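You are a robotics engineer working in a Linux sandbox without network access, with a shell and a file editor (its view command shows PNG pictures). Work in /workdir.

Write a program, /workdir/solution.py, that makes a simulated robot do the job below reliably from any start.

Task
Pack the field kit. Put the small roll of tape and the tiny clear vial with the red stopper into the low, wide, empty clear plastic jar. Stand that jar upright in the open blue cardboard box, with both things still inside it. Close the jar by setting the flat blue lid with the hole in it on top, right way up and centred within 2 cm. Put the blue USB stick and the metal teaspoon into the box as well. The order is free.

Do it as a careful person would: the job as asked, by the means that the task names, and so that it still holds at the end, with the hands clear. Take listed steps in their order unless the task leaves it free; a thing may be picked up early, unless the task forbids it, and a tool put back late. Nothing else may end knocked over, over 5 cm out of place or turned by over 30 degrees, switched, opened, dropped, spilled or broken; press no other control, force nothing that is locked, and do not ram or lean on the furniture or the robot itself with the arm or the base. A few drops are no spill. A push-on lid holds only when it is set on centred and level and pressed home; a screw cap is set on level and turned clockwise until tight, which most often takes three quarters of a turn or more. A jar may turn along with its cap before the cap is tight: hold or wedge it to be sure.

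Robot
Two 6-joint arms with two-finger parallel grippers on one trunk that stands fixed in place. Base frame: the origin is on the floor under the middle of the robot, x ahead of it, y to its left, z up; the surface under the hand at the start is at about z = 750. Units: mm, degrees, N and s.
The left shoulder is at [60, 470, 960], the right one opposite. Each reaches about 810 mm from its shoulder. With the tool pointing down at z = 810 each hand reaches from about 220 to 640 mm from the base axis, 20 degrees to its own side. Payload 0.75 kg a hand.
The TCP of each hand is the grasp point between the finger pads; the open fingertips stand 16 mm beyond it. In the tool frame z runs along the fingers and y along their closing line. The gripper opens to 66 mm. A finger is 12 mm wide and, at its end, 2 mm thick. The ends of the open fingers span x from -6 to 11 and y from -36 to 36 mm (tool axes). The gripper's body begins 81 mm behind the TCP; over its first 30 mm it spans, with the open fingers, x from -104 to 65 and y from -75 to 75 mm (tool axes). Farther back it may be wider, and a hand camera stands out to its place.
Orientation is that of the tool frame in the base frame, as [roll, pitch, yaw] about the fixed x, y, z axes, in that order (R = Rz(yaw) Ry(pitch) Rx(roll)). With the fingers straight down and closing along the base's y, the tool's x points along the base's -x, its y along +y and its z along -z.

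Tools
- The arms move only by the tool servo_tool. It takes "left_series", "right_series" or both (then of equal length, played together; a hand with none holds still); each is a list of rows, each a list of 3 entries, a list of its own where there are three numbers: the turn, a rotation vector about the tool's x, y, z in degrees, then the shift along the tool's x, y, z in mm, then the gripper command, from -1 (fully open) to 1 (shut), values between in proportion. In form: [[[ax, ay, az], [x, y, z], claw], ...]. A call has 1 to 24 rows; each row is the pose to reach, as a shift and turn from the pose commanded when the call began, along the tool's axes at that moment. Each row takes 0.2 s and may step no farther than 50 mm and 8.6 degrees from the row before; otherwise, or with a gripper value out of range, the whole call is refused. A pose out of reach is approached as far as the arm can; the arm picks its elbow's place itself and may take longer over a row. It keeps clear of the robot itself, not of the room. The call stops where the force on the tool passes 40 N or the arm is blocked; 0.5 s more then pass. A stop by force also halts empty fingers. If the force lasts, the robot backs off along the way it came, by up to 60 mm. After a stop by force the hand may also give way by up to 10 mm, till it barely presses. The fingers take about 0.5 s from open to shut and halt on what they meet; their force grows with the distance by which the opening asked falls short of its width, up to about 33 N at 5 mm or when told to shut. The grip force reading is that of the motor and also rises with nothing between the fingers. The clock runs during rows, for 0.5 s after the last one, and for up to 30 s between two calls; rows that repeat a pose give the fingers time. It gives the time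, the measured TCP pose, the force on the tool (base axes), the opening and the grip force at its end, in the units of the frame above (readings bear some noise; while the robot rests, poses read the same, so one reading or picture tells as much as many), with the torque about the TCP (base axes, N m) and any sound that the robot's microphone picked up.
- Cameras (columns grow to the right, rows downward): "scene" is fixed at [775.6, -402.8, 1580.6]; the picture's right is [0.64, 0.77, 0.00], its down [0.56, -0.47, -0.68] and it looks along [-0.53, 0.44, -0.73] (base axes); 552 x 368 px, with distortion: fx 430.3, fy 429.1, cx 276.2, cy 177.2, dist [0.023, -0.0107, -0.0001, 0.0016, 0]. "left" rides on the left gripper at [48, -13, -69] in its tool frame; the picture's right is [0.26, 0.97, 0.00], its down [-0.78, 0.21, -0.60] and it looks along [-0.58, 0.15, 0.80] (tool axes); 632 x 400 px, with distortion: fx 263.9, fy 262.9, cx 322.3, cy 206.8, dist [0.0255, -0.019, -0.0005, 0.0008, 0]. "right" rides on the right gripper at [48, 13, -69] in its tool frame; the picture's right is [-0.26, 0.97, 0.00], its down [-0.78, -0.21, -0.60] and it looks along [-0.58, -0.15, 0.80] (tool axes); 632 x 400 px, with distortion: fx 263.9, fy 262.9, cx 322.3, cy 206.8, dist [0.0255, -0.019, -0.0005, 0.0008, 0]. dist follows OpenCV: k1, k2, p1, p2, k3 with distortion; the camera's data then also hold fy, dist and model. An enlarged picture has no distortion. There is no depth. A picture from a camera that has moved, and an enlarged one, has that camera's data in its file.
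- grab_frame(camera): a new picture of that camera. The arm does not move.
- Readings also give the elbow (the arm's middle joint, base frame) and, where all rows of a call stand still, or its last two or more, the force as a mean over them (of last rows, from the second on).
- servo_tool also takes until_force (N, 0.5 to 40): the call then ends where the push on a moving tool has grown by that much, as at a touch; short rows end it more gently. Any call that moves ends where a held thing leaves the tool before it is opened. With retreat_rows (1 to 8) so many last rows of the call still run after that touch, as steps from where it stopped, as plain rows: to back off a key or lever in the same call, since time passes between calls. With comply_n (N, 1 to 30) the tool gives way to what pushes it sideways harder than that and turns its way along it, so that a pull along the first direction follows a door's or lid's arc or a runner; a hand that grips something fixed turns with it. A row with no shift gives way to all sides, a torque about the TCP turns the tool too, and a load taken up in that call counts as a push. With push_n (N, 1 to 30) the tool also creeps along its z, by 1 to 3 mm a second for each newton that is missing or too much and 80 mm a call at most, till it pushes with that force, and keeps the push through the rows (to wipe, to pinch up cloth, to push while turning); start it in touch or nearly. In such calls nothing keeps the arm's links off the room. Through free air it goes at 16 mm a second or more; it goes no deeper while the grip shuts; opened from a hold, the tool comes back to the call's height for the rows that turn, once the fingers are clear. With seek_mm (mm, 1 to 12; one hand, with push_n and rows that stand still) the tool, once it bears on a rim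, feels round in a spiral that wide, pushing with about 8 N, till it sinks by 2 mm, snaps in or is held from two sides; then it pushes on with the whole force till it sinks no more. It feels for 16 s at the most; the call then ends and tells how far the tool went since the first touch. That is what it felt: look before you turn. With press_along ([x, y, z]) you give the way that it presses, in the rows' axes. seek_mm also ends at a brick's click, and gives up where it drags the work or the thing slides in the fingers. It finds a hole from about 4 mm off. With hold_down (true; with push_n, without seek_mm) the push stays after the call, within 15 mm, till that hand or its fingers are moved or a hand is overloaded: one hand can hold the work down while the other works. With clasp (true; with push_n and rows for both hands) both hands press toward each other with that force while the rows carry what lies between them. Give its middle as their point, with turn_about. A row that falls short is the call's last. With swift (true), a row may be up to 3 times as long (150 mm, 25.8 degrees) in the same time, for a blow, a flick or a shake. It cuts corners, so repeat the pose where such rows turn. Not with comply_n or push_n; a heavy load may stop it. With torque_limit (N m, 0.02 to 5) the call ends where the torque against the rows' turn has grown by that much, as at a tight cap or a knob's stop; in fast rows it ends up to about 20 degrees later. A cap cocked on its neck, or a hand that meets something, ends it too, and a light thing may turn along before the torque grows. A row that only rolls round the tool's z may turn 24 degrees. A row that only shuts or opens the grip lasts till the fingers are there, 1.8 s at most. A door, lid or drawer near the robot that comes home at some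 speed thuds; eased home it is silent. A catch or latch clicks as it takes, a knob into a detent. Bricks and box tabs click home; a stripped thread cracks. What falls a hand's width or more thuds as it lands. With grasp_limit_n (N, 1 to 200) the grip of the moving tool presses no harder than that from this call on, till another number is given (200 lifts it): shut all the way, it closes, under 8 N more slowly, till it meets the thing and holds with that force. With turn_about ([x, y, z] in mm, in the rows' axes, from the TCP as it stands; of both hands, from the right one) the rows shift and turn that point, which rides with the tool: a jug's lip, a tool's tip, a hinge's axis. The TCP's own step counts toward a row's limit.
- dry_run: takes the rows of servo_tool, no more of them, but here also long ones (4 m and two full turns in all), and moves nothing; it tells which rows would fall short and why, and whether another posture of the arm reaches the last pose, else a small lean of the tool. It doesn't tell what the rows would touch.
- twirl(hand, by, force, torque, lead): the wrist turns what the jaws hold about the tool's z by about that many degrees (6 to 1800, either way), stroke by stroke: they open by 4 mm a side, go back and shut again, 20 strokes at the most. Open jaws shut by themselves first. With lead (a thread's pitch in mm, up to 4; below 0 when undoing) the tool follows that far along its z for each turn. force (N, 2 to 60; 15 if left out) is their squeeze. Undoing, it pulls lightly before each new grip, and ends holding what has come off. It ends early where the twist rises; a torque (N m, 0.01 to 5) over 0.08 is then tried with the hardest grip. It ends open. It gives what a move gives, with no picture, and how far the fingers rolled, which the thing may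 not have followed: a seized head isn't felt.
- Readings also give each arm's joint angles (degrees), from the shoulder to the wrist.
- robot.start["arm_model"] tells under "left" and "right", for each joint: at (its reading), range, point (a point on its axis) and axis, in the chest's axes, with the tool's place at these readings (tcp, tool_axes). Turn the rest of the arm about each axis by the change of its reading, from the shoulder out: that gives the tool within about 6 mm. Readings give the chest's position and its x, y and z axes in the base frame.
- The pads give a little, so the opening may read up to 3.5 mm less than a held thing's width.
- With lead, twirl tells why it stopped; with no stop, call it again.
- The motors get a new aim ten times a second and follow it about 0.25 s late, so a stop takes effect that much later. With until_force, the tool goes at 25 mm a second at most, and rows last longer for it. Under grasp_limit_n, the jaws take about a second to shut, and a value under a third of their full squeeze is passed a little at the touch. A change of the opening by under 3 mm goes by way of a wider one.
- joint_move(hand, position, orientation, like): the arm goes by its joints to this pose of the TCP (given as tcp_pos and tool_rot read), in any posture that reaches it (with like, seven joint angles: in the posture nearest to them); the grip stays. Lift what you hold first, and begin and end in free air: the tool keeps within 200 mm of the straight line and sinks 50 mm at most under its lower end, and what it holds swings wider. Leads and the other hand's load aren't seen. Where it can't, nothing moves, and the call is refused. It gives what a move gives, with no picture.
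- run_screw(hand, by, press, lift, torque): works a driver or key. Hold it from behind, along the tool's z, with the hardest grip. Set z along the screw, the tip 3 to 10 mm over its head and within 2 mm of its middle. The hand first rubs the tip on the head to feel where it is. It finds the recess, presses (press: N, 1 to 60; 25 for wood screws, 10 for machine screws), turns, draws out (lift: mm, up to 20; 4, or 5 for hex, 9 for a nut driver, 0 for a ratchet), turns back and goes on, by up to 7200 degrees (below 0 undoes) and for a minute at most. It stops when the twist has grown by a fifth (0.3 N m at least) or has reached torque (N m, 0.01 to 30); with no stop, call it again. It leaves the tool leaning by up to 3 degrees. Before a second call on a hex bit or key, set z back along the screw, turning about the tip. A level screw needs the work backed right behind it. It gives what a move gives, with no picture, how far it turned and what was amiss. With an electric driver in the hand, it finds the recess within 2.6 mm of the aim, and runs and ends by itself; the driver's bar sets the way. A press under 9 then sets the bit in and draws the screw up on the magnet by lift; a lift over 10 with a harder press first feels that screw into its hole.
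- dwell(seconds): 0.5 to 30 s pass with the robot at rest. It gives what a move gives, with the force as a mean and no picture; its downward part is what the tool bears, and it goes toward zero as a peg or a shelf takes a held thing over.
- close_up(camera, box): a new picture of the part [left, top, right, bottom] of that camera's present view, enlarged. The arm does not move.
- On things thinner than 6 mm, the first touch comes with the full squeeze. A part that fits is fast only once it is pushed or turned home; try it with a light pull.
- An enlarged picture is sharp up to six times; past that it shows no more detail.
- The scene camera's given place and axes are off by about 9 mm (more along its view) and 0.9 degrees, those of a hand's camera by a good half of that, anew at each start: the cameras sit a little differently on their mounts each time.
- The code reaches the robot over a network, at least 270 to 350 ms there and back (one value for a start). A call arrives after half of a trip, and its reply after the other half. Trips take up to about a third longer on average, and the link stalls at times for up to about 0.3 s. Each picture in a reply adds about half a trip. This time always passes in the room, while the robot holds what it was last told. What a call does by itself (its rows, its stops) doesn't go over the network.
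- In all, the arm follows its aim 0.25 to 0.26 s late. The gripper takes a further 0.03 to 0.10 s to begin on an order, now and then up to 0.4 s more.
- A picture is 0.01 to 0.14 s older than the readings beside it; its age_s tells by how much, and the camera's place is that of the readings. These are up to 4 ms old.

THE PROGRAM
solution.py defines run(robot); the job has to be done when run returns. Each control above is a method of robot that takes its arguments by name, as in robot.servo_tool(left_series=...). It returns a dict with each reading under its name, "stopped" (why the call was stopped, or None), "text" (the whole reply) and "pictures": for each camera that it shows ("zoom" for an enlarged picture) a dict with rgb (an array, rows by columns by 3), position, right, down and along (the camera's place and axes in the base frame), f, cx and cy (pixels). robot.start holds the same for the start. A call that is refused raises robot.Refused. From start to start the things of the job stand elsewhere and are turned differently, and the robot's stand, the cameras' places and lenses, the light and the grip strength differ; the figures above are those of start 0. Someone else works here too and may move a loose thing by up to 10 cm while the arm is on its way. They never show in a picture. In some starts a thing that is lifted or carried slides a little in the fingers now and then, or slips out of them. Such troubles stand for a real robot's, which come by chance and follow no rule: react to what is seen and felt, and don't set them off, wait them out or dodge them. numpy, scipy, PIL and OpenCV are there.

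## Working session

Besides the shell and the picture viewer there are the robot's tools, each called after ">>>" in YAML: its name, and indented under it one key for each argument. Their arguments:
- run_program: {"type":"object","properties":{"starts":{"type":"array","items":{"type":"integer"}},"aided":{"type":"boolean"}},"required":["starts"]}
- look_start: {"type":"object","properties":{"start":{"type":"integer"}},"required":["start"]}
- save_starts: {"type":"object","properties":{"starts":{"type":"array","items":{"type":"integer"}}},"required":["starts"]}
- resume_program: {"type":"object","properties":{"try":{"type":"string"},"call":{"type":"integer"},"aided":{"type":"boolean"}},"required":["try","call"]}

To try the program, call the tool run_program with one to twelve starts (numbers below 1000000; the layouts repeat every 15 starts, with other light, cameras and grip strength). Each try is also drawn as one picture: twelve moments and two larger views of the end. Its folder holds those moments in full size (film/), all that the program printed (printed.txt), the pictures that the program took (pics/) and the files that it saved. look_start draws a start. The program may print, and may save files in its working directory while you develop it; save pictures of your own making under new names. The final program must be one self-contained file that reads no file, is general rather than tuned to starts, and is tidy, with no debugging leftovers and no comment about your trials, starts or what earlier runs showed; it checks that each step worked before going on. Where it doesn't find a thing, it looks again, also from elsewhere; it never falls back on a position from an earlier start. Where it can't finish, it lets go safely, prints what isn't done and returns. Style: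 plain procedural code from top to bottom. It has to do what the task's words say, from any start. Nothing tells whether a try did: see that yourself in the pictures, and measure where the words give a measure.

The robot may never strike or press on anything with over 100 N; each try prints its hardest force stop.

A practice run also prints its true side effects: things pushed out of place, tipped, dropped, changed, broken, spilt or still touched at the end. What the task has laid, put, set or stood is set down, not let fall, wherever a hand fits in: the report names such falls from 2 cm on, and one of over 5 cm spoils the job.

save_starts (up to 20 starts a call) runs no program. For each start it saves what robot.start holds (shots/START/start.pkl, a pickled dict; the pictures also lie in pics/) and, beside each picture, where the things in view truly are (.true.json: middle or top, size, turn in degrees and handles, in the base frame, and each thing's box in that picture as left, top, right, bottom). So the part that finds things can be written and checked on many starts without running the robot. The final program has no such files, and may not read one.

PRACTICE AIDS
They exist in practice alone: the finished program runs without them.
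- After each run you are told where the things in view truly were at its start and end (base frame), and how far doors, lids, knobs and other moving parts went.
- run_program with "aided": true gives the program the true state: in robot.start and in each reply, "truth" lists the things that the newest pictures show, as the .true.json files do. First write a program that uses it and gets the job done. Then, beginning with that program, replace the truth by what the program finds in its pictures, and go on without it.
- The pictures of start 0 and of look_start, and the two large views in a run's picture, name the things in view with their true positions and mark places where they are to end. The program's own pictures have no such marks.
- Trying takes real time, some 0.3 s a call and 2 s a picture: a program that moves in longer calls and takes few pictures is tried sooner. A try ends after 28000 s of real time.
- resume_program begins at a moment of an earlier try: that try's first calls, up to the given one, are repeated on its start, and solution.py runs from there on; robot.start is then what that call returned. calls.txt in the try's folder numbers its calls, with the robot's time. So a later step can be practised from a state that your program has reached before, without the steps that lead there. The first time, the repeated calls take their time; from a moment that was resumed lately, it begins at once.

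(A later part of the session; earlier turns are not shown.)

View /workdir/view/a.png

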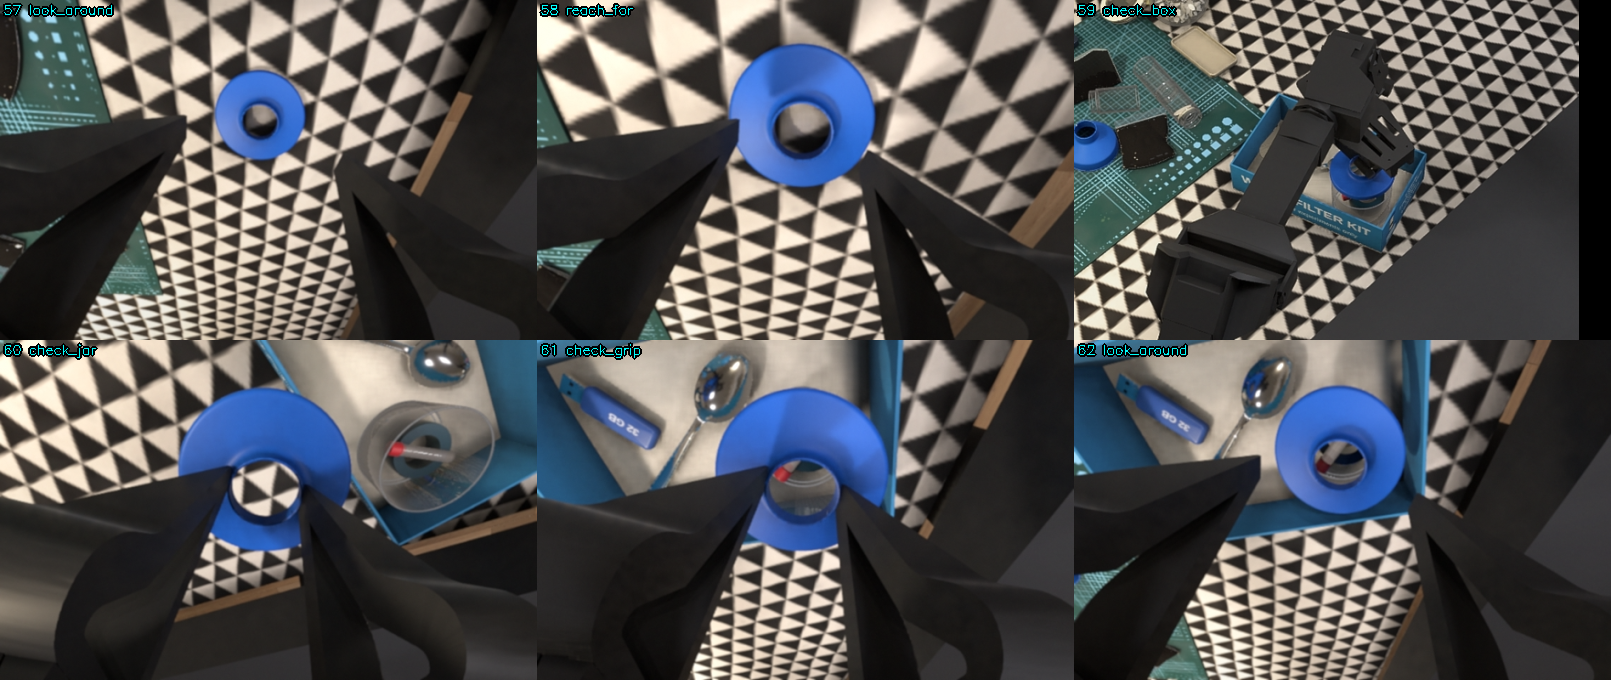

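View /workdir/runs/017_start52/film.png

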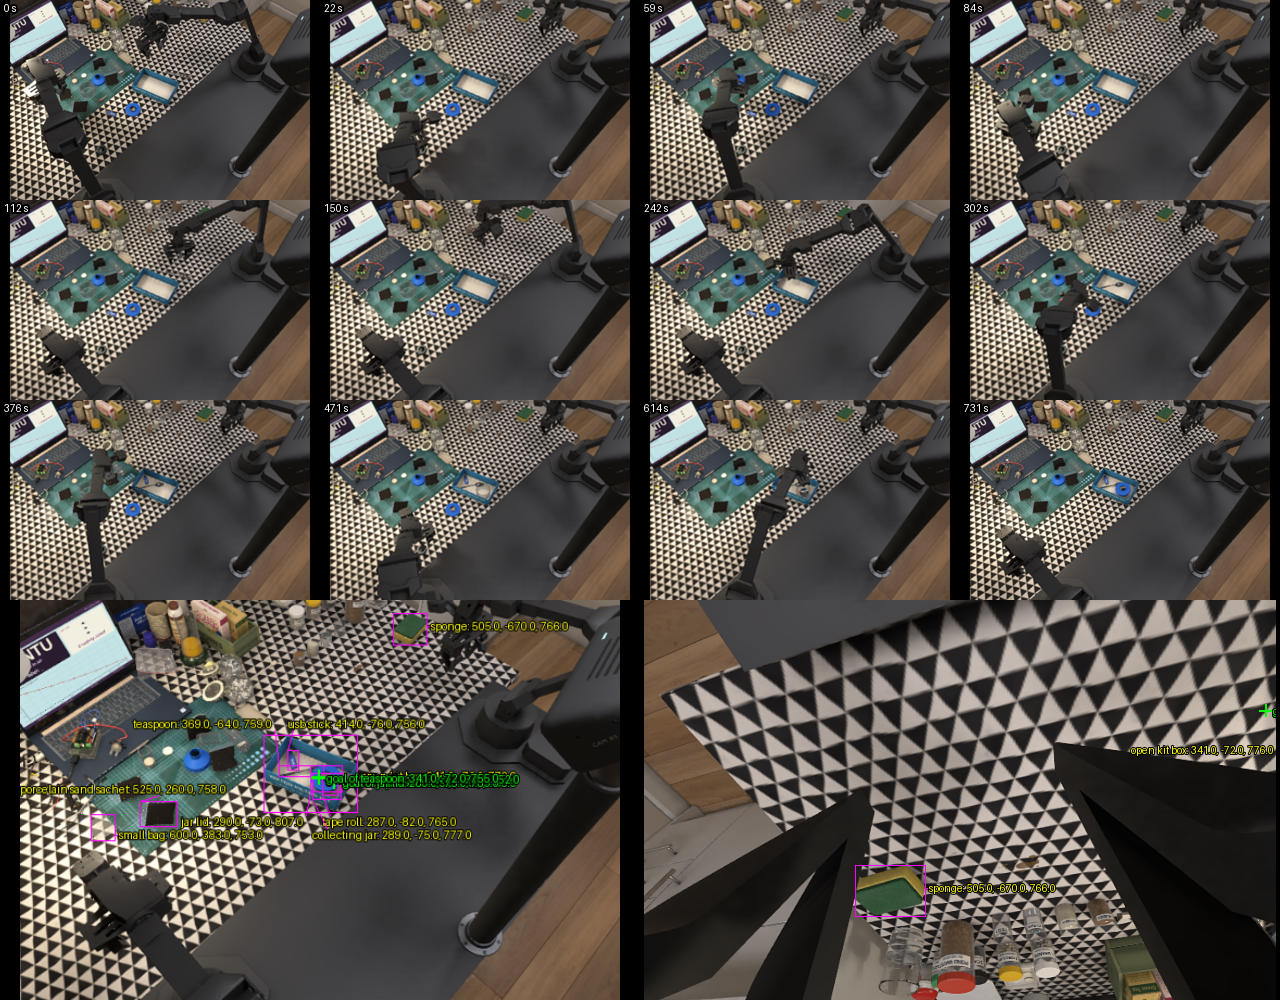

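>>> run_program:
  starts: [55,56,57,58,59,60,61,62,63,64,65,66]

```text
start 55: the program ran to its end; ended at 1012 s after 401 calls; force stops 0; side effects: none; picture: runs/018_start55/film.png
truly, at the start (base frame, mm): tape roll middle [392.0, 132.0, 759.0], turned 151.0 degrees; collecting jar middle [565.0, 182.0, 778.0], turned -90.0 degrees; small vial middle [485.0, 146.0, 757.0], turned 0.0 degrees; kit box inside top [325.0, -74.0, 752.0], turned 11.0 degrees; jar lid middle [228.0, 75.0, 757.0], turned -111.0 degrees; usb stick middle [376.0, 54.0, 754.0], turned -180.0 degrees; open kit box middle [325.0, -74.0, 776.0], turned 11.0 degrees; teaspoon middle [308.0, -220.0, 757.0], turned -26.0 degrees; vial stopper middle [485.0, 171.0, 758.0], turned 0.0 degrees; porcelain sand sachet middle [525.0, 260.0, 758.0]; foam disc middle [533.0, -14.0, 767.0], turned 83.0 degrees; filter tube middle [548.0, -16.0, 769.0], turned 83.0 degrees; filter pad middle [543.0, -16.0, 764.0], turned 84.0 degrees; quartz sand sachet middle [541.0, 49.0, 759.0]; filter tube middle [599.0, -23.0, 769.0], turned 83.0 degrees; enamel dish middle [600.0, -103.0, 756.0], turned -90.0 degrees
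truly, at the end (base frame, mm): tape roll middle [269.0, -75.0, 765.0], turned -169.0 degrees; collecting jar middle [272.0, -68.0, 777.0], turned -120.0 degrees; small vial middle [270.0, -73.0, 778.0], turned -42.0 degrees; kit box inside top [325.0, -74.0, 752.0], turned 11.0 degrees; jar lid middle [271.0, -68.0, 804.0], turned -112.0 degrees; usb stick middle [326.0, -55.0, 756.0], turned 83.0 degrees; open kit box middle [325.0, -74.0, 776.0], turned 11.0 degrees; teaspoon middle [346.0, -83.0, 759.0], turned 34.0 degrees; sponge middle [505.0, -670.0, 766.0]; porcelain sand sachet middle [525.0, 260.0, 758.0]; small bag middle [600.0, 383.0, 753.0], turned -94.0 degrees
truly, parts that move: salt jar clasp turns from 0 (shut) to 155 (open) degrees: 155 at the start, 155 to 155 on the way, 155 at the end
p:spoon p:stick p:jar p:tape p:vial p:lid p:lid p:lid s:lid !! 306 stopped in row 5 (left hand): the held t
p:left p:lid s:lid p:right p:lid The kit is packed.

start 56: the program ran to its end; ended at 720 s after 281 calls; force stops 0; side effects: none; picture: runs/018_start56/film.png
truly, at the start (base frame, mm): tape roll middle [456.0, 413.0, 759.0], turned 103.0 degrees; collecting jar middle [615.0, 232.0, 778.0], turned -90.0 degrees; small vial middle [535.0, 196.0, 757.0], turned 0.0 degrees; kit box inside top [372.0, 11.0, 752.0], turned 0.0 degrees; jar lid middle [372.0, 141.0, 757.0], turned -178.0 degrees; usb stick middle [480.0, 234.0, 754.0], turned -44.0 degrees; open kit box middle [372.0, 11.0, 776.0], turned 0.0 degrees; teaspoon middle [397.0, -175.0, 757.0], turned -85.0 degrees; foam disc middle [583.0, 36.0, 767.0], turned 83.0 degrees; filter tube middle [598.0, 34.0, 769.0], turned 83.0 degrees; vial stopper middle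 [535.0, 221.0, 758.0], turned 0.0 degrees; filter pad middle [593.0, 34.0, 764.0], turned 84.0 degrees; porcelain sand sachet middle [575.0, 310.0, 758.0]; quartz sand sachet middle [591.0, 99.0, 759.0]; filter tube middle [649.0, 27.0, 769.0], turned 83.0 degrees; enamel dish middle [650.0, -53.0, 756.0], turned -90.0 degrees
truly, at the end (base frame, mm): tape roll middle [320.0, 28.0, 765.0], turned 46.0 degrees; collecting jar middle [315.0, 20.0, 777.0], turned 55.0 degrees; small vial middle [318.0, 29.0, 778.0], turned -162.0 degrees; kit box inside top [372.0, 11.0, 752.0], turned 0.0 degrees; jar lid middle [316.0, 18.0, 807.0], turned 168.0 degrees; usb stick middle [431.0, -13.0, 756.0], turned -36.0 degrees; open kit box middle [372.0, 11.0, 776.0], turned 0.0 degrees; teaspoon middle [389.0, 11.0, 759.0], turned 36.0 degrees; sponge middle [555.0, -620.0, 766.0]; porcelain sand sachet middle [575.0, 310.0, 758.0]
truly, parts that move: salt jar clasp turns from 0 (shut) to 155 (open) degrees: 155 at the start, 155 to 155 on the way, 155 at the end
p:spoon p:stick p:jar p:tape p:vial p:lid The kit is packed.

start 57: the program ran to its end; ended at 786 s after 317 calls; force stops 0; side effects: none; picture: runs/018_start57/film.png
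truly, at the start (base frame, mm): tape roll middle [240.0, 244.0, 759.0], turned 152.0 degrees; collecting jar middle [565.0, 182.0, 778.0], turned -90.0 degrees; small vial middle [485.0, 146.0, 757.0], turned 0.0 degrees; kit box inside top [323.0, -129.0, 752.0], turned 171.0 degrees; jar lid middle [295.0, 142.0, 757.0], turned 157.0 degrees; usb stick middle [399.0, 128.0, 754.0], turned 141.0 degrees; open kit box middle [323.0, -129.0, 776.0], turned 171.0 degrees; teaspoon middle [408.0, -259.0, 757.0], turned 11.0 degrees; lamp head middle [605.0, 380.0, 1303.0], turned to -0.0 degrees (shut 0.0, open 45.0); vial stopper middle [485.0, 171.0, 758.0], turned 0.0 degrees; porcelain sand sachet middle [525.0, 260.0, 758.0]; foam disc middle [533.0, -14.0, 767.0], turned 83.0 degrees; filter tube middle [548.0, -16.0, 769.0], turned 83.0 degrees; filter pad middle [543.0, -16.0, 764.0], turned 84.0 degrees; funnel middle [587.0, 98.0, 772.0], turned -90.0 degrees; granite sachet middle [637.0, 269.0, 760.0]
truly, at the end (base frame, mm): tape roll middle [283.0, -104.0, 765.0], turned -175.0 degrees; collecting jar middle [273.0, -102.0, 777.0], turned -137.0 degrees; small vial middle [276.0, -102.0, 778.0], turned 18.0 degrees; kit box inside top [323.0, -129.0, 752.0], turned 171.0 degrees; jar lid middle [273.0, -102.0, 804.0], turned -88.0 degrees; usb stick middle [323.0, -103.0, 756.0], turned 74.0 degrees; open kit box middle [323.0, -129.0, 776.0], turned 171.0 degrees; teaspoon middle [341.0, -132.0, 759.0], turned 26.0 degrees; sponge middle [505.0, -670.0, 766.0]; porcelain sand sachet middle [525.0, 260.0, 758.0]; vial stopper middle [268.0, -78.0, 778.0], turned 18.0 degrees; small bag middle [600.0, 383.0, 753.0], turned -94.0 degrees
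truly, parts that move: lamp head turns from 0 (shut) to 45 (open) degrees: -0 at the start, -0 to -0 on the way, -0 at the end; salt jar clasp turns from 0 (shut) to 155 (open) degrees: 155 at the start, 155 to 155 on the way, 155 at the end; salt jar lid turns from 0 (shut) to 203 (open) degrees: 203.2 at the start, 203.2 to 203.2 on the way, 203.2 at the end
p:spoon p:stick p:jar p:tape p:vial p:lid p:lid p:lid s:lid The kit is packed.

start 58: the program ran to its end; ended at 666 s after 266 calls; force stops 0; side effects: none; picture: runs/018_start58/film.png
truly, at the start (base frame, mm): tape roll middle [358.0, 114.0, 759.0], turned 90.0 degrees; collecting jar middle [565.0, 182.0, 778.0], turned -90.0 degrees; small vial middle [485.0, 146.0, 757.0], turned 0.0 degrees; kit box inside top [326.0, -56.0, 752.0], turned 167.0 degrees; jar lid middle [271.0, 107.0, 757.0], turned -148.0 degrees; usb stick middle [396.0, 183.0, 754.0], turned -152.0 degrees; open kit box middle [326.0, -56.0, 776.0], turned 167.0 degrees; teaspoon middle [341.0, -252.0, 757.0], turned 157.0 degrees; porcelain sand sachet middle [525.0, 260.0, 758.0]; vial stopper middle [485.0, 171.0, 758.0], turned 0.0 degrees; small bag middle [600.0, 383.0, 753.0], turned -94.0 degrees; granite sachet middle [637.0, 269.0, 760.0]; filter tube middle [668.0, 189.0, 782.0], turned -90.0 degrees; blue jumper wire middle [673.0, 371.0, 753.0]; funnel middle [587.0, 98.0, 772.0], turned -90.0 degrees; cutting mat middle [609.0, 135.0, 751.0], turned -90.0 degrees
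truly, at the end (base frame, mm): tape roll middle [285.0, -30.0, 765.0], turned 60.0 degrees; collecting jar middle [278.0, -32.0, 777.0], turned -175.0 degrees; small vial middle [281.0, -33.0, 778.0], turned 126.0 degrees; kit box inside top [326.0, -56.0, 752.0], turned 167.0 degrees; jar lid middle [277.0, -32.0, 804.0], turned -150.0 degrees; usb stick middle [380.0, -95.0, 756.0], turned -61.0 degrees; open kit box middle [326.0, -56.0, 776.0], turned 167.0 degrees; teaspoon middle [342.0, -59.0, 759.0], turned 24.0 degrees; sponge middle [505.0, -670.0, 766.0]; porcelain sand sachet middle [525.0, 260.0, 758.0]; small bag middle [600.0, 383.0, 753.0], turned -94.0 degrees
truly, parts that move: salt jar clasp turns from 0 (shut) to 155 (open) degrees: 155 at the start, 155 to 155 on the way, 155 at the end; soda jar clasp turns from 0 (shut) to 155 (open) degrees: 155 at the start, 155 to 155 on the way, 155 at the end
p:spoon p:stick p:jar p:tape p:vial p:lid The kit is packed.

start 59: the program ran to its end; ended at 661 s after 273 calls; force stops 0; side effects: none; picture: runs/018_start59/film.png
truly, at the start (base frame, mm): tape roll middle [276.0, 250.0, 759.0], turned -7.0 degrees; collecting jar middle [565.0, 182.0, 778.0], turned -90.0 degrees; small vial middle [485.0, 146.0, 757.0], turned 0.0 degrees; kit box inside top [330.0, -70.0, 752.0], turned 0.0 degrees; jar lid middle [254.0, 134.0, 757.0], turned -120.0 degrees; usb stick middle [349.0, 182.0, 754.0], turned 114.0 degrees; open kit box middle [330.0, -70.0, 776.0], turned 0.0 degrees; teaspoon middle [260.0, -322.0, 757.0], turned 41.0 degrees; foam disc middle [533.0, -14.0, 767.0], turned 83.0 degrees; filter tube middle [548.0, -16.0, 769.0], turned 83.0 degrees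; filter pad middle [543.0, -16.0, 764.0], turned 84.0 degrees; vial stopper middle [485.0, 171.0, 758.0], turned 0.0 degrees; quartz sand sachet middle [541.0, 49.0, 759.0]; filter tube middle [599.0, -23.0, 769.0], turned 83.0 degrees; porcelain sand sachet middle [525.0, 260.0, 758.0]; enamel dish middle [600.0, -103.0, 756.0], turned -90.0 degrees
truly, at the end (base frame, mm): tape roll middle [274.0, -60.0, 765.0], turned -26.0 degrees; collecting jar middle [282.0, -58.0, 777.0], turned -123.0 degrees; small vial middle [277.0, -57.0, 778.0], turned -53.0 degrees; kit box inside top [330.0, -70.0, 752.0], turned 0.0 degrees; jar lid middle [282.0, -57.0, 804.0], turned -124.0 degrees; usb stick middle [333.0, -51.0, 756.0], turned 73.0 degrees; open kit box middle [330.0, -70.0, 776.0], turned 0.0 degrees; teaspoon middle [348.0, -83.0, 759.0], turned 24.0 degrees; sponge middle [505.0, -670.0, 766.0]; porcelain sand sachet middle [525.0, 260.0, 758.0]; small bag middle [600.0, 383.0, 753.0], turned -94.0 degrees
truly, parts that move: salt jar clasp turns from 0 (shut) to 155 (open) degrees: 155 at the start, 155 to 155 on the way, 155 at the end; salt jar lid turns from 0 (shut) to 203 (open) degrees: 203.2 at the start, 203.2 to 203.2 on the way, 203.2 at the end
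p:spoon p:stick p:jar p:tape p:vial p:lid The kit is packed.

start 60: the program ran to its end; ended at 804 s after 311 calls; force stops 0; side effects: none; picture: runs/018_start60/film.png
truly, at the start (base frame, mm): tape roll middle [248.0, 276.0, 759.0], turned 101.0 degrees; collecting jar middle [615.0, 232.0, 778.0], turned -90.0 degrees; small vial middle [535.0, 196.0, 757.0], turned 0.0 degrees; kit box inside top [323.0, -43.0, 752.0], turned 174.0 degrees; jar lid middle [345.0, 117.0, 757.0], turned -82.0 degrees; usb stick middle [425.0, 70.0, 754.0], turned -107.0 degrees; open kit box middle [323.0, -43.0, 776.0], turned 174.0 degrees; teaspoon middle [282.0, -271.0, 757.0], turned -101.0 degrees; porcelain sand sachet middle [575.0, 311.0, 758.0]; vial stopper middle [535.0, 221.0, 758.0], turned 0.0 degrees; small bag middle [650.0, 433.0, 753.0], turned -94.0 degrees; granite sachet middle [687.0, 319.0, 760.0]; blue jumper wire middle [723.0, 421.0, 753.0]; three-core jumper wire middle [729.0, 428.0, 753.0]; foam disc middle [583.0, 36.0, 767.0], turned 83.0 degrees; two-core jumper wire middle [739.0, 425.0, 756.0]
truly, at the end (base frame, mm): tape roll middle [270.0, -20.0, 765.0], turned 77.0 degrees; collecting jar middle [269.0, -30.0, 777.0], turned -28.0 degrees; small vial middle [267.0, -22.0, 778.0], turned -150.0 degrees; kit box inside top [323.0, -43.0, 752.0], turned 174.0 degrees; jar lid middle [269.0, -30.0, 804.0], turned -102.0 degrees; usb stick middle [327.0, -25.0, 756.0], turned -114.0 degrees; open kit box middle [323.0, -43.0, 776.0], turned 174.0 degrees; teaspoon middle [337.0, -58.0, 759.0], turned 16.0 degrees; sponge middle [555.0, -620.0, 766.0]; porcelain sand sachet middle [575.0, 311.0, 758.0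]
truly, parts that move: salt jar clasp turns from 0 (shut) to 155 (open) degrees: 155 at the start, 155 to 155 on the way, 155 at the end; soda jar clasp turns from 0 (shut) to 155 (open) degrees: 155 at the start, 155 to 155 on the way, 155 at the end
p:spoon p:spoon p:spoon s:spoon p:stick p:jar p:tape p:vial p:lid The kit is packed.

start 61: the program ran to its end; ended at 676 s after 273 calls; force stops 0; side effects: none; picture: runs/018_start61/film.png
truly, at the start (base frame, mm): tape roll middle [308.0, 304.0, 759.0], turned 21.0 degrees; collecting jar middle [615.0, 232.0, 778.0], turned -90.0 degrees; small vial middle [535.0, 196.0, 757.0], turned 0.0 degrees; kit box inside top [349.0, 42.0, 752.0], turned -177.0 degrees; jar lid middle [357.0, 197.0, 757.0], turned -67.0 degrees; usb stick middle [470.0, 233.0, 754.0], turned -18.0 degrees; open kit box middle [349.0, 42.0, 776.0], turned -177.0 degrees; teaspoon middle [395.0, -204.0, 757.0], turned -138.0 degrees; foam disc middle [583.0, 36.0, 767.0], turned 83.0 degrees; filter tube middle [598.0, 34.0, 769.0], turned 83.0 degrees; filter pad middle [593.0, 34.0, 764.0], turned 84.0 degrees; quartz sand sachet middle [591.0, 99.0, 759.0]; filter tube middle [649.0, 27.0, 769.0], turned 83.0 degrees; vial stopper middle [535.0, 221.0, 758.0], turned 0.0 degrees; enamel dish middle [650.0, -53.0, 756.0], turned -90.0 degrees; porcelain sand sachet middle [575.0, 310.0, 758.0]
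truly, at the end (base frame, mm): tape roll middle [293.0, 51.0, 765.0], turned -10.0 degrees; collecting jar middle [301.0, 52.0, 777.0], turned 153.0 degrees; small vial middle [296.0, 52.0, 778.0], turned -54.0 degrees; kit box inside top [349.0, 42.0, 752.0], turned -177.0 degrees; jar lid middle [300.0, 51.0, 807.0], turned -86.0 degrees; usb stick middle [409.0, 33.0, 756.0], turned 27.0 degrees; open kit box middle [349.0, 42.0, 776.0], turned -177.0 degrees; teaspoon middle [367.0, 44.0, 759.0], turned 40.0 degrees; sponge middle [555.0, -620.0, 766.0]; porcelain sand sachet middle [575.0, 310.0, 758.0]; vial stopper middle [317.0, 67.0, 778.0], turned -54.0 degrees
truly, parts that move: salt jar clasp turns from 0 (shut) to 155 (open) degrees: 155 at the start, 155 to 155 on the way, 155 at the end
p:spoon p:stick p:jar p:tape p:vial p:lid The kit is packed.

start 62: the program ran to its end; ended at 678 s after 273 calls; force stops 1, the hardest at 40 N; side effects: none; picture: runs/018_start62/film.png
truly, at the start (base frame, mm): tape roll middle [253.0, 366.0, 759.0], turned 81.0 degrees; collecting jar middle [565.0, 232.0, 778.0], turned -90.0 degrees; small vial middle [485.0, 196.0, 757.0], turned 0.0 degrees; kit box inside top [298.0, -40.0, 752.0], turned 111.0 degrees; jar lid middle [311.0, 156.0, 757.0], turned -130.0 degrees; usb stick middle [423.0, 148.0, 754.0], turned 91.0 degrees; open kit box middle [298.0, -40.0, 776.0], turned 111.0 degrees; teaspoon middle [285.0, -264.0, 757.0], turned -98.0 degrees; foam disc middle [533.0, 36.0, 767.0], turned 83.0 degrees; filter tube middle [548.0, 34.0, 769.0], turned 83.0 degrees; filter pad middle [543.0, 35.0, 764.0], turned 84.0 degrees; lamp head middle [605.0, 430.0,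 1303.0], turned to -0.0 degrees (shut 0.0, open 45.0); porcelain sand sachet middle [525.0, 311.0, 758.0]; quartz sand sachet middle [541.0, 99.0, 759.0]; vial stopper middle [485.0, 221.0, 758.0], turned 0.0 degrees; filter tube middle [599.0, 28.0, 769.0], turned 83.0 degrees
truly, at the end (base frame, mm): tape roll middle [269.0, 8.0, 765.0], turned 47.0 degrees; collecting jar middle [269.0, -2.0, 777.0], turned -93.0 degrees; small vial middle [267.0, 0.0, 778.0], turned 127.0 degrees; kit box inside top [298.0, -40.0, 752.0], turned 111.0 degrees; jar lid middle [271.0, -3.0, 807.0], turned -144.0 degrees; usb stick middle [342.0, -89.0, 756.0], turned -21.0 degrees; open kit box middle [298.0, -40.0, 776.0], turned 111.0 degrees; teaspoon middle [303.0, -63.0, 759.0], turned -105.0 degrees; sponge middle [505.0, -620.0, 766.0]; porcelain sand sachet middle [525.0, 311.0, 758.0]; small bag middle [600.0, 433.0, 753.0], turned -94.0 degrees
truly, parts that move: lamp head turns from 0 (shut) to 45 (open) degrees: -0 at the start, -0 to -0 on the way, -0 at the end; salt jar clasp turns from 0 (shut) to 155 (open) degrees: 155 at the start, 155 to 155 on the way, 155 at the end
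p:spoon p:stick p:jar !! 125 stopped in row 6 (left hand): the force 
p:tape p:vial p:lid The kit is packed.

start 63: the program ran to its end; ended at 746 s after 304 calls; force stops 0; side effects: none; picture: runs/018_start63/film.png
truly, at the start (base frame, mm): tape roll middle [257.0, 348.0, 759.0], turned -74.0 degrees; collecting jar middle [615.0, 232.0, 778.0], turned -90.0 degrees; small vial middle [535.0, 196.0, 757.0], turned 0.0 degrees; kit box inside top [408.0, 16.0, 752.0], turned 87.0 degrees; jar lid middle [279.0, 107.0, 757.0], turned -9.0 degrees; usb stick middle [422.0, 232.0, 754.0], turned 173.0 degrees; open kit box middle [408.0, 16.0, 776.0], turned 87.0 degrees; teaspoon middle [298.0, -177.0, 757.0], turned -31.0 degrees; vial stopper middle [535.0, 221.0, 758.0], turned 0.0 degrees; porcelain sand sachet middle [575.0, 310.0, 758.0]; foam disc middle [583.0, 36.0, 767.0], turned 83.0 degrees; lamp head middle [655.0, 430.0, 1303.0], turned to -0.0 degrees (shut 0.0, open 45.0); filter tube middle [598.0, 34.0, 769.0], turned 83.0 degrees; filter pad middle [593.0, 34.0, 764.0], turned 84.0 degrees; quartz sand sachet middle [591.0, 99.0, 759.0]; funnel middle [637.0, 148.0, 772.0], turned -90.0 degrees
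truly, at the end (base frame, mm): tape roll middle [408.0, 76.0, 765.0], turned -96.0 degrees; collecting jar middle [402.0, 68.0, 777.0], turned 150.0 degrees; small vial middle [400.0, 74.0, 778.0], turned 103.0 degrees; kit box inside top [408.0, 16.0, 752.0], turned 87.0 degrees; jar lid middle [404.0, 69.0, 807.0], turned 4.0 degrees; usb stick middle [383.0, 23.0, 756.0], turned 159.0 degrees; open kit box middle [408.0, 16.0, 776.0], turned 87.0 degrees; teaspoon middle [406.0, -10.0, 759.0], turned -129.0 degrees; sponge middle [555.0, -620.0, 766.0]; porcelain sand sachet middle [575.0, 310.0, 758.0]
truly, parts that move: lamp head turns from 0 (shut) to 45 (open) degrees: -0 at the start, -0 to -0 on the way, -0 at the end; salt jar clasp turns from 0 (shut) to 155 (open) degrees: 155 at the start, 155 to 155 on the way, 155 at the end
p:spoon p:stick p:jar p:tape p:tape p:tape s:tape p:vial p:lid The kit is packed.

start 64: the program ran to its end; ended at 776 s after 319 calls; force stops 0; side effects: none; picture: runs/018_start64/film.png
truly, at the start (base frame, mm): tape roll middle [281.0, 307.0, 759.0], turned -116.0 degrees; collecting jar middle [565.0, 182.0, 778.0], turned -90.0 degrees; kit box inside top [330.0, -70.0, 752.0], turned 0.0 degrees; jar lid middle [297.0, 131.0, 757.0], turned 49.0 degrees; usb stick middle [304.0, 43.0, 754.0], turned -159.0 degrees; open kit box middle [330.0, -70.0, 776.0], turned 0.0 degrees; teaspoon middle [368.0, -191.0, 757.0], turned 175.0 degrees; porcelain sand sachet middle [525.0, 260.0, 758.0]; vial stopper middle [485.0, 171.0, 758.0], turned 0.0 degrees; small bag middle [600.0, 383.0, 753.0], turned -94.0 degrees; granite sachet middle [637.0, 269.0, 760.0]; funnel middle [587.0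, 98.0, 772.0], turned -90.0 degrees; lamp head middle [605.0, 380.0, 1303.0], turned to -0.0 degrees (shut 0.0, open 45.0); quartz sand sachet middle [541.0, 49.0, 759.0]; cutting mat middle [609.0, 135.0, 751.0], turned -90.0 degrees; foam disc middle [533.0, -14.0, 767.0], turned 83.0 degrees
truly, at the end (base frame, mm): tape roll middle [276.0, -53.0, 765.0], turned -149.0 degrees; collecting jar middle [272.0, -61.0, 777.0], turned -116.0 degrees; small vial middle [272.0, -55.0, 778.0], turned 101.0 degrees; kit box inside top [330.0, -70.0, 752.0], turned 0.0 degrees; jar lid middle [272.0, -61.0, 804.0], turned 35.0 degrees; usb stick middle [388.0, -94.0, 756.0], turned -36.0 degrees; open kit box middle [330.0, -70.0, 776.0], turned 0.0 degrees; teaspoon middle [346.0, -69.0, 759.0], turned 37.0 degrees; sponge middle [505.0, -670.0, 766.0]; porcelain sand sachet middle [525.0, 260.0, 758.0]; small bag middle [600.0, 383.0, 753.0], turned -94.0 degrees
truly, parts that move: lamp head turns from 0 (shut) to 45 (open) degrees: -0 at the start, -0 to -0 on the way, -0 at the end; salt jar clasp turns from 0 (shut) to 155 (open) degrees: 155 at the start, 155 to 155 on the way, 155 at the end; salt jar lid turns from 0 (shut) to 203 (open) degrees: 203.2 at the start, 203.2 to 203.2 on the way, 203.2 at the end
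p:spoon p:stick p:jar p:tape p:vial p:lid p:lid p:lid s:lid The kit is packed.

start 65: the program ran to its end; ended at 757 s after 310 calls; force stops 0; side effects: none; picture: runs/018_start65/film.png
truly, at the start (base frame, mm): tape roll middle [303.0, 262.0, 759.0], turned 63.0 degrees; collecting jar middle [565.0, 132.0, 778.0], turned -90.0 degrees; small vial middle [485.0, 96.0, 757.0], turned 0.0 degrees; kit box inside top [325.0, -168.0, 752.0], turned -91.0 degrees; jar lid middle [262.0, 43.0, 757.0], turned -126.0 degrees; usb stick middle [403.0, 123.0, 754.0], turned -29.0 degrees; open kit box middle [325.0, -168.0, 776.0], turned -91.0 degrees; teaspoon middle [285.0, -360.0, 757.0], turned -95.0 degrees; vial stopper middle [485.0, 121.0, 758.0], turned 0.0 degrees; porcelain sand sachet middle [525.0, 210.0, 758.0]; foam disc middle [533.0, -64.0, 767.0], turned 83.0 degrees; filter tube middle [548.0, -66.0, 769.0], turned 83.0 degrees; quartz sand sachet middle [541.0, -1.0, 759.0]; filter pad middle [543.0, -66.0, 764.0], turned 84.0 degrees; funnel middle [587.0, 48.0, 772.0], turned -90.0 degrees; cutting mat middle [609.0, 85.0, 751.0], turned -90.0 degrees
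truly, at the end (base frame, mm): tape roll middle [311.0, -118.0, 765.0], turned 132.0 degrees; collecting jar middle [317.0, -111.0, 777.0], turned -125.0 degrees; small vial middle [317.0, -113.0, 778.0], turned 17.0 degrees; kit box inside top [326.0, -167.0, 752.0], turned -91.0 degrees; jar lid middle [320.0, -110.0, 807.0], turned -139.0 degrees; usb stick middle [363.0, -108.0, 756.0], turned -69.0 degrees; open kit box middle [326.0, -167.0, 776.0], turned -91.0 degrees; teaspoon middle [321.0, -192.0, 759.0], turned -128.0 degrees; sponge middle [505.0, -720.0, 766.0]; vial stopper middle [310.0, -89.0, 778.0], turned 17.0 degrees; porcelain sand sachet middle [525.0, 210.0, 758.0]
truly, parts that move: lamp head turns from 0 (shut) to 45 (open) degrees: -0 at the start, -0 to -0 on the way, -0 at the end; salt jar clasp turns from 0 (shut) to 155 (open) degrees: 155 at the start, 155 to 155 on the way, 155 at the end
p:spoon p:stick p:jar p:tape p:tape p:tape s:tape p:vial p:lid The kit is packed.

start 66: the program ran to its end; ended at 722 s after 286 calls; force stops 0; side effects: none; picture: runs/018_start66/film.png
truly, at the start (base frame, mm): tape roll middle [234.0, 261.0, 759.0], turned -41.0 degrees; collecting jar middle [565.0, 132.0, 778.0], turned -90.0 degrees; kit box inside top [277.0, -144.0, 752.0], turned -2.0 degrees; jar lid middle [264.0, 108.0, 757.0], turned -141.0 degrees; usb stick middle [424.0, -42.0, 754.0], turned 79.0 degrees; open kit box middle [277.0, -144.0, 776.0], turned -2.0 degrees; teaspoon middle [207.0, -314.0, 757.0], turned -66.0 degrees; sponge middle [505.0, -720.0, 766.0]
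truly, at the end (base frame, mm): tape roll middle [234.0, -125.0, 765.0], turned -171.0 degrees; collecting jar middle [224.0, -124.0, 777.0], turned -125.0 degrees; small vial middle [225.0, -123.0, 778.0], turned 30.0 degrees; kit box inside top [277.0, -144.0, 752.0], turned -2.0 degrees; jar lid middle [224.0, -122.0, 807.0], turned -151.0 degrees; usb stick middle [288.0, -125.0, 756.0], turned 118.0 degrees; open kit box middle [277.0, -144.0, 776.0], turned -2.0 degrees; teaspoon middle [295.0, -172.0, 759.0], turned 9.0 degrees; vial stopper middle [213.0, -101.0, 778.0], turned 30.0 degrees; sponge middle [505.0, -720.0, 766.0]; porcelain sand sachet middle [525.0, 211.0, 758.0]
truly, parts that move: salt jar clasp turns from 0 (shut) to 155 (open) degrees: 155 at the start, 155 to 155 on the way, 155 at the end
p:spoon p:stick p:jar p:tape p:vial p:lid The kit is packed.
```

```bash
cd /workdir/tools; sed -n '/pack lid/,$p' ../runs/018_start55/trace.txt | cut -c1-150; echo ======; sed -n '/pack jar/,/pack tape/p' ../runs/018_start62/trace.txt| cut -c1-170; cat calls.py; python3 calls.py 018_start62 left 120 130
```

```text
> pack lid call 239
 plan lid = cost 0 right lean 0 tip 0 y30 
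 sighted lid = 0.91 [230.8  71.5 750.0] y0 d[-0.5 -0.5  0.0] v55
 lower right = True w53.8 miss[-0.2 -1.0 -2.0]
 sighted lid = None  v56
 pick_up lid right = False w66.0
> pack lid call 258
 plan lid = cost 0 right lean 0 tip 0 y210 
 sighted lid = None  v57
 sighted lid = None  v58
 sighted lid = None  v59
 sighted lid = None  v60
 forget lid = None 
 pick_up lid right = False w66.0
> pack lid call 272
 > search lid call 272
  sighted_anywhere lid = 0.91 [276.8 134.0 750.0] y0 
 search lid = True 
 plan lid = cost 0 left lean 5 tip 0 y300 
 sighted lid = 1.00 [276.2 134.8 750.0] y0 d[-0.5  0.8  0.0] v68
 lower left = True w53.7 miss[-0.5  0.0  0.8]
 sighted lid = 1.00 [276.5 135.0 750.0] y0 d[0.2 0.2 0.0] v69
 lower left = True w53.7 miss[ 0.3 -1.0 -0.5]
 pick_up lid left = True w31.0
 best_end left = [273.4 -71.5 801.0] y288 
 sighted jar = 0.62 [274.4 -72.0 752.0] y0 d[ 1.0 -0.5  0.0] v71
 sighted lid = 0.74 [271.6 -70.0 819.9] y0 d[-1.5  1.3  0.0] v72
 !! stopped 306 servo_tool stopped in row 5 (left hand): the held thing left the tool; the commanded pose is now the measured one
 lower left = True w0.3 miss[-0.9 -0.2 -2.4]
 best_end left = [274.4 -72.0 801.0] y288 
 take_home left = False 
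 > put_aside left call 308
  best_end left = [260.0  45.0 750.0] y300 
  let_go left = None w66.0
  forget lid = None 
> pack lid call 312
 > search_askew lid call 312
  sighted_anywhere lid = 0.71 [274.4 -74.2 801.0] y0 
  ASKEW lid 0.82 [272.9 -73.5 802.7] y131 t-1
 plan lid = cost 0 right lean 0 tip 0 y131 
 forget lid = None 
 lower right = True w53.7 miss[-0.7 -0.5  0.3]
 pick_up lid right = True w31.8
 > put_aside right call 350
  best_end right = [260.0  45.0 750.0] y150 
  lower right = True w31.0 miss[0.6 0.3 3.8]
  let_go right = None w65.7
> pack lid call 364
 plan lid = cost 0 right lean 0 tip 0 y350 
 sighted lid = 0.97 [260.7  45.5 750.0] y0 d[ 0.0  0.2 -3.8] v86
 lower right = True w54.3 miss[-0.4 -0.4 -0.8]
 sighted lid = 0.98 [260.4  45.5 750.0] y0 d[-0.2  0.0  0.0] v87
 lower right = True w54.3 miss[0.4 1.2 1.6]
 pick_up lid right = True w31.0
 best_end right = [274.4 -72.0 801.0] y348 
 sighted jar = 0.71 [274.4 -72.0 752.0] y0 d[0.0 0.0 0.0] v89
 sighted lid = 0.79 [274.9 -69.9 828.8] y0 d[-0.2 -0.5  0.0] v90
 lower right = True w31.0 miss[-0.0  0.4  1.7]
 let_go right = None w66.1
 take_home right = True 
 sighted lid = 0.79 [275.2 -71.8 801.0] y0 d[ 0.8 -0.2 -1.7] v91
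======
> pack jar call 123
 plan jar = cost 13 left lean -5 tip 0 y190 
 !! stopped 125 servo_tool stopped in row 6 (left hand): the force on the tool passed its limit at 40 N (the readings are from after the stop); the commanded pose is now 
 sighted jar = None  v38
 sighted jar = 0.80 [568.5 225.8 753.0] y0 d[ 0.0 -1.0  0.0] v39
 lower left = True w22.1 miss[-0.3 -0.0  2.1]
 sighted jar = 0.73 [569.0 226.0 753.0] y0 d[0.5 0.2 0.0] v40
 lower left = True w22.1 miss[-1.0  0.3 -2.6]
 pick_up jar left = True w2.2
 best_end left = [267.7   1.1 752.0] y182 
 sighted jar = 0.47 [268.2   1.7 826.6] y0 d[-0.5 -0.2  0.0] v42
 lower left = True w2.1 miss[-0.1  0.1  0.5]
 let_go left = None w65.3
 take_home left = True 
 sighted jar = 0.93 [268.7  -0.9 752.0] y0 d[ 1.2 -2.3 -0.5] v43
> pack tape call 171
import pickle,re,sys
d=pickle.load(open(f'/workdir/runs/{sys.argv[1]}/log.pkl','rb')); h=sys.argv[2]
for i in range(int(sys.argv[3])-1,int(sys.argv[4])):
    t=d['log'][i][2]
    print(i+1,d['log'][i][0],' '.join(re.findall(h+r'_(?:tcp_pos|tool_rot|force|grip_width|joint angles): ([^\n]*)',t)), [l[:110] for l in t.split('\n') if 'heard' in l or 'stopped' in l or 'short' in l])
print(d['arms'][h]['lag'].round(2), d['arms'][h]['error'].round(1))
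120 servo_tool [334.8, -75.3, 773.8] [179.6, -11.6, -17.9] [-3.6, 6.6, 2.0] 23.1 [66.0, 61.8, 0.0, 43.6, -9.1, 66.6, -129.0] []
121 servo_tool [333.6, -73.6, 855.0] [-179.9, -11.0, -18.6] [-4.9, 8.0, -5.9] 23.1 [65.9, 56.6, 0.0, 38.1, -8.4, 77.9, -131.4] []
122 servo_tool [333.2, -73.7, 856.4] [180.0, -10.9, -18.5] [-5.6, 11.2, -6.0] 66.0 [65.9, 56.5, 0.0, 37.9, -8.2, 78.2, -131.4] []
123 grab_frame  []
124 servo_tool [333.8, -74.3, 866.2] [179.9, -10.9, -18.6] [-4.1, 7.4, -1.6] 66.0 [65.9, 56.5, 0.0, 36.1, -8.1, 80.0, -131.8] []
125 servo_tool [378.5, -42.7, 859.4] [-179.7, -9.2, -14.9] [-13.1, 21.5, -2.9] 66.0 [60.4, 56.0, 0.0, 38.1, -6.9, 79.6, -133.7] ['stopped in row 6 (left hand): the force on the tool passed its limit at 40 N (the readings are from after the ']
126 grab_frame  []
127 joint_move [377.4, -43.9, 860.0] [-179.7, -9.4, -15.1] [0.9, -4.1, 0.5] 66.0 [60.6, 56.0, 0.0, 38.0, -7.0, 79.6, -133.7] []
128 servo_tool [376.9, -41.6, 859.6] [-179.3, -9.0, -15.1] [-1.8, 4.0, -4.0] 66.0 [60.5, 55.9, 0.0, 38.3, -7.0, 79.9, -133.7] []
129 servo_tool [476.8, 72.3, 856.9] [177.6, -0.2, 107.8] [6.6, -6.8, -6.0] 66.0 [44.4, 52.9, 0.0, 44.2, -2.3, 82.0, -27.5] []
130 servo_tool [549.9, 209.2, 862.6] [177.2, -2.7, -118.0] [22.6, -11.3, -2.4] 66.0 [27.1, 50.0, 0.0, 48.7, 2.7, 84.1, 88.6] []
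[[-0.24  0.41  0.   -0.12  0.   -0.28]
 [ 0.2   2.84  0.61  0.21 -0.02  0.15]] [-1.6 -0.1  0.3  2.8 -2.3  0.6 -0.1 -1.6 -0.   0.2 -0.1 -2.5  4.   4.6
  0.3  0.1  0.1]
```

```bash
cd /workdir/tools; sed -n '/pack spoon/,/pack tape/p' ../runs/018_start65/trace.txt | cut -c1-150
```

```text
> pack spoon call 61
 plan spoon = cost 1 right lean -5 tip 0 y265 
 sighted spoon = 0.76 [ 281.8 -353.0  750.0] y265 d[-1.0  0.8  0.0] v28
 lower right = True w26.0 miss[0.4 0.5 0.7]
 sighted spoon = 0.68 [ 282.0 -351.8  750.0] y267 d[0.2 1.2 0.0] v29
 lower right = True w26.0 miss[-1.3 -0.3 -0.2]
 pick_up spoon right = True w5.5
 best_end right = [ 319.1 -184.1  752.0] y233 
 sighted spoon = None  v31
 lower right = True w5.5 miss[-0.4 -0.8  0.1]
 let_go right = None w66.3
 take_home right = True 
 sighted spoon = 1.05 [ 317.2 -189.0  752.0] y233 d[-1.5 -4.0 -0.1] v32
> pack stick call 89
 plan stick = cost 77 left lean 15 tip 12 y331 
 sighted stick = 0.86 [395.2 126.2 750.0] y332 d[-0.2  0.0  0.0] v33
 lower left = True w42.1 miss[-0.1  0.5 -0.7]
 sighted stick = 0.85 [394.5 126.2 750.0] y332 d[-0.8  0.0  0.0] v34
 lower left = True w42.1 miss[ 0.2 -0.2  0.4]
 pick_up stick left = True w17.2
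 best_end left = [ 356.2 -104.6  752.0] y293 
 sighted stick = None  v36
 lower left = True w17.3 miss[ 0.5 -0.2  2.5]
 let_go left = None w66.1
 take_home left = True 
 sighted stick = 0.63 [ 357.6 -104.0  752.0] y292 d[ 1.0  0.8 -2.5] v37
> pack jar call 124
 plan jar = cost 27 left lean 15 tip 0 y330 
 sighted jar = 0.66 [556.8 136.5 753.0] y0 d[-1.2  0.2  0.0] v38
 lower left = True w21.7 miss[-1.1  0.5 -3.1]
 sighted jar = 0.81 [558.0 136.8 753.0] y0 d[1.2 0.2 0.0] v39
 lower left = True w21.7 miss[-1.6  0.8 -3.6]
 pick_up jar left = True w2.9
 best_end left = [ 308.1 -112.0  752.0] y293 
 sighted jar = None  v41
 lower left = True w2.4 miss[-1.3  0.7 -0.9]
 let_go left = None w65.8
 take_home left = True 
 sighted jar = 0.74 [ 309.4 -112.3  752.0] y0 d[ 2.5 -1.2  1.0] v42
> pack tape call 162
```

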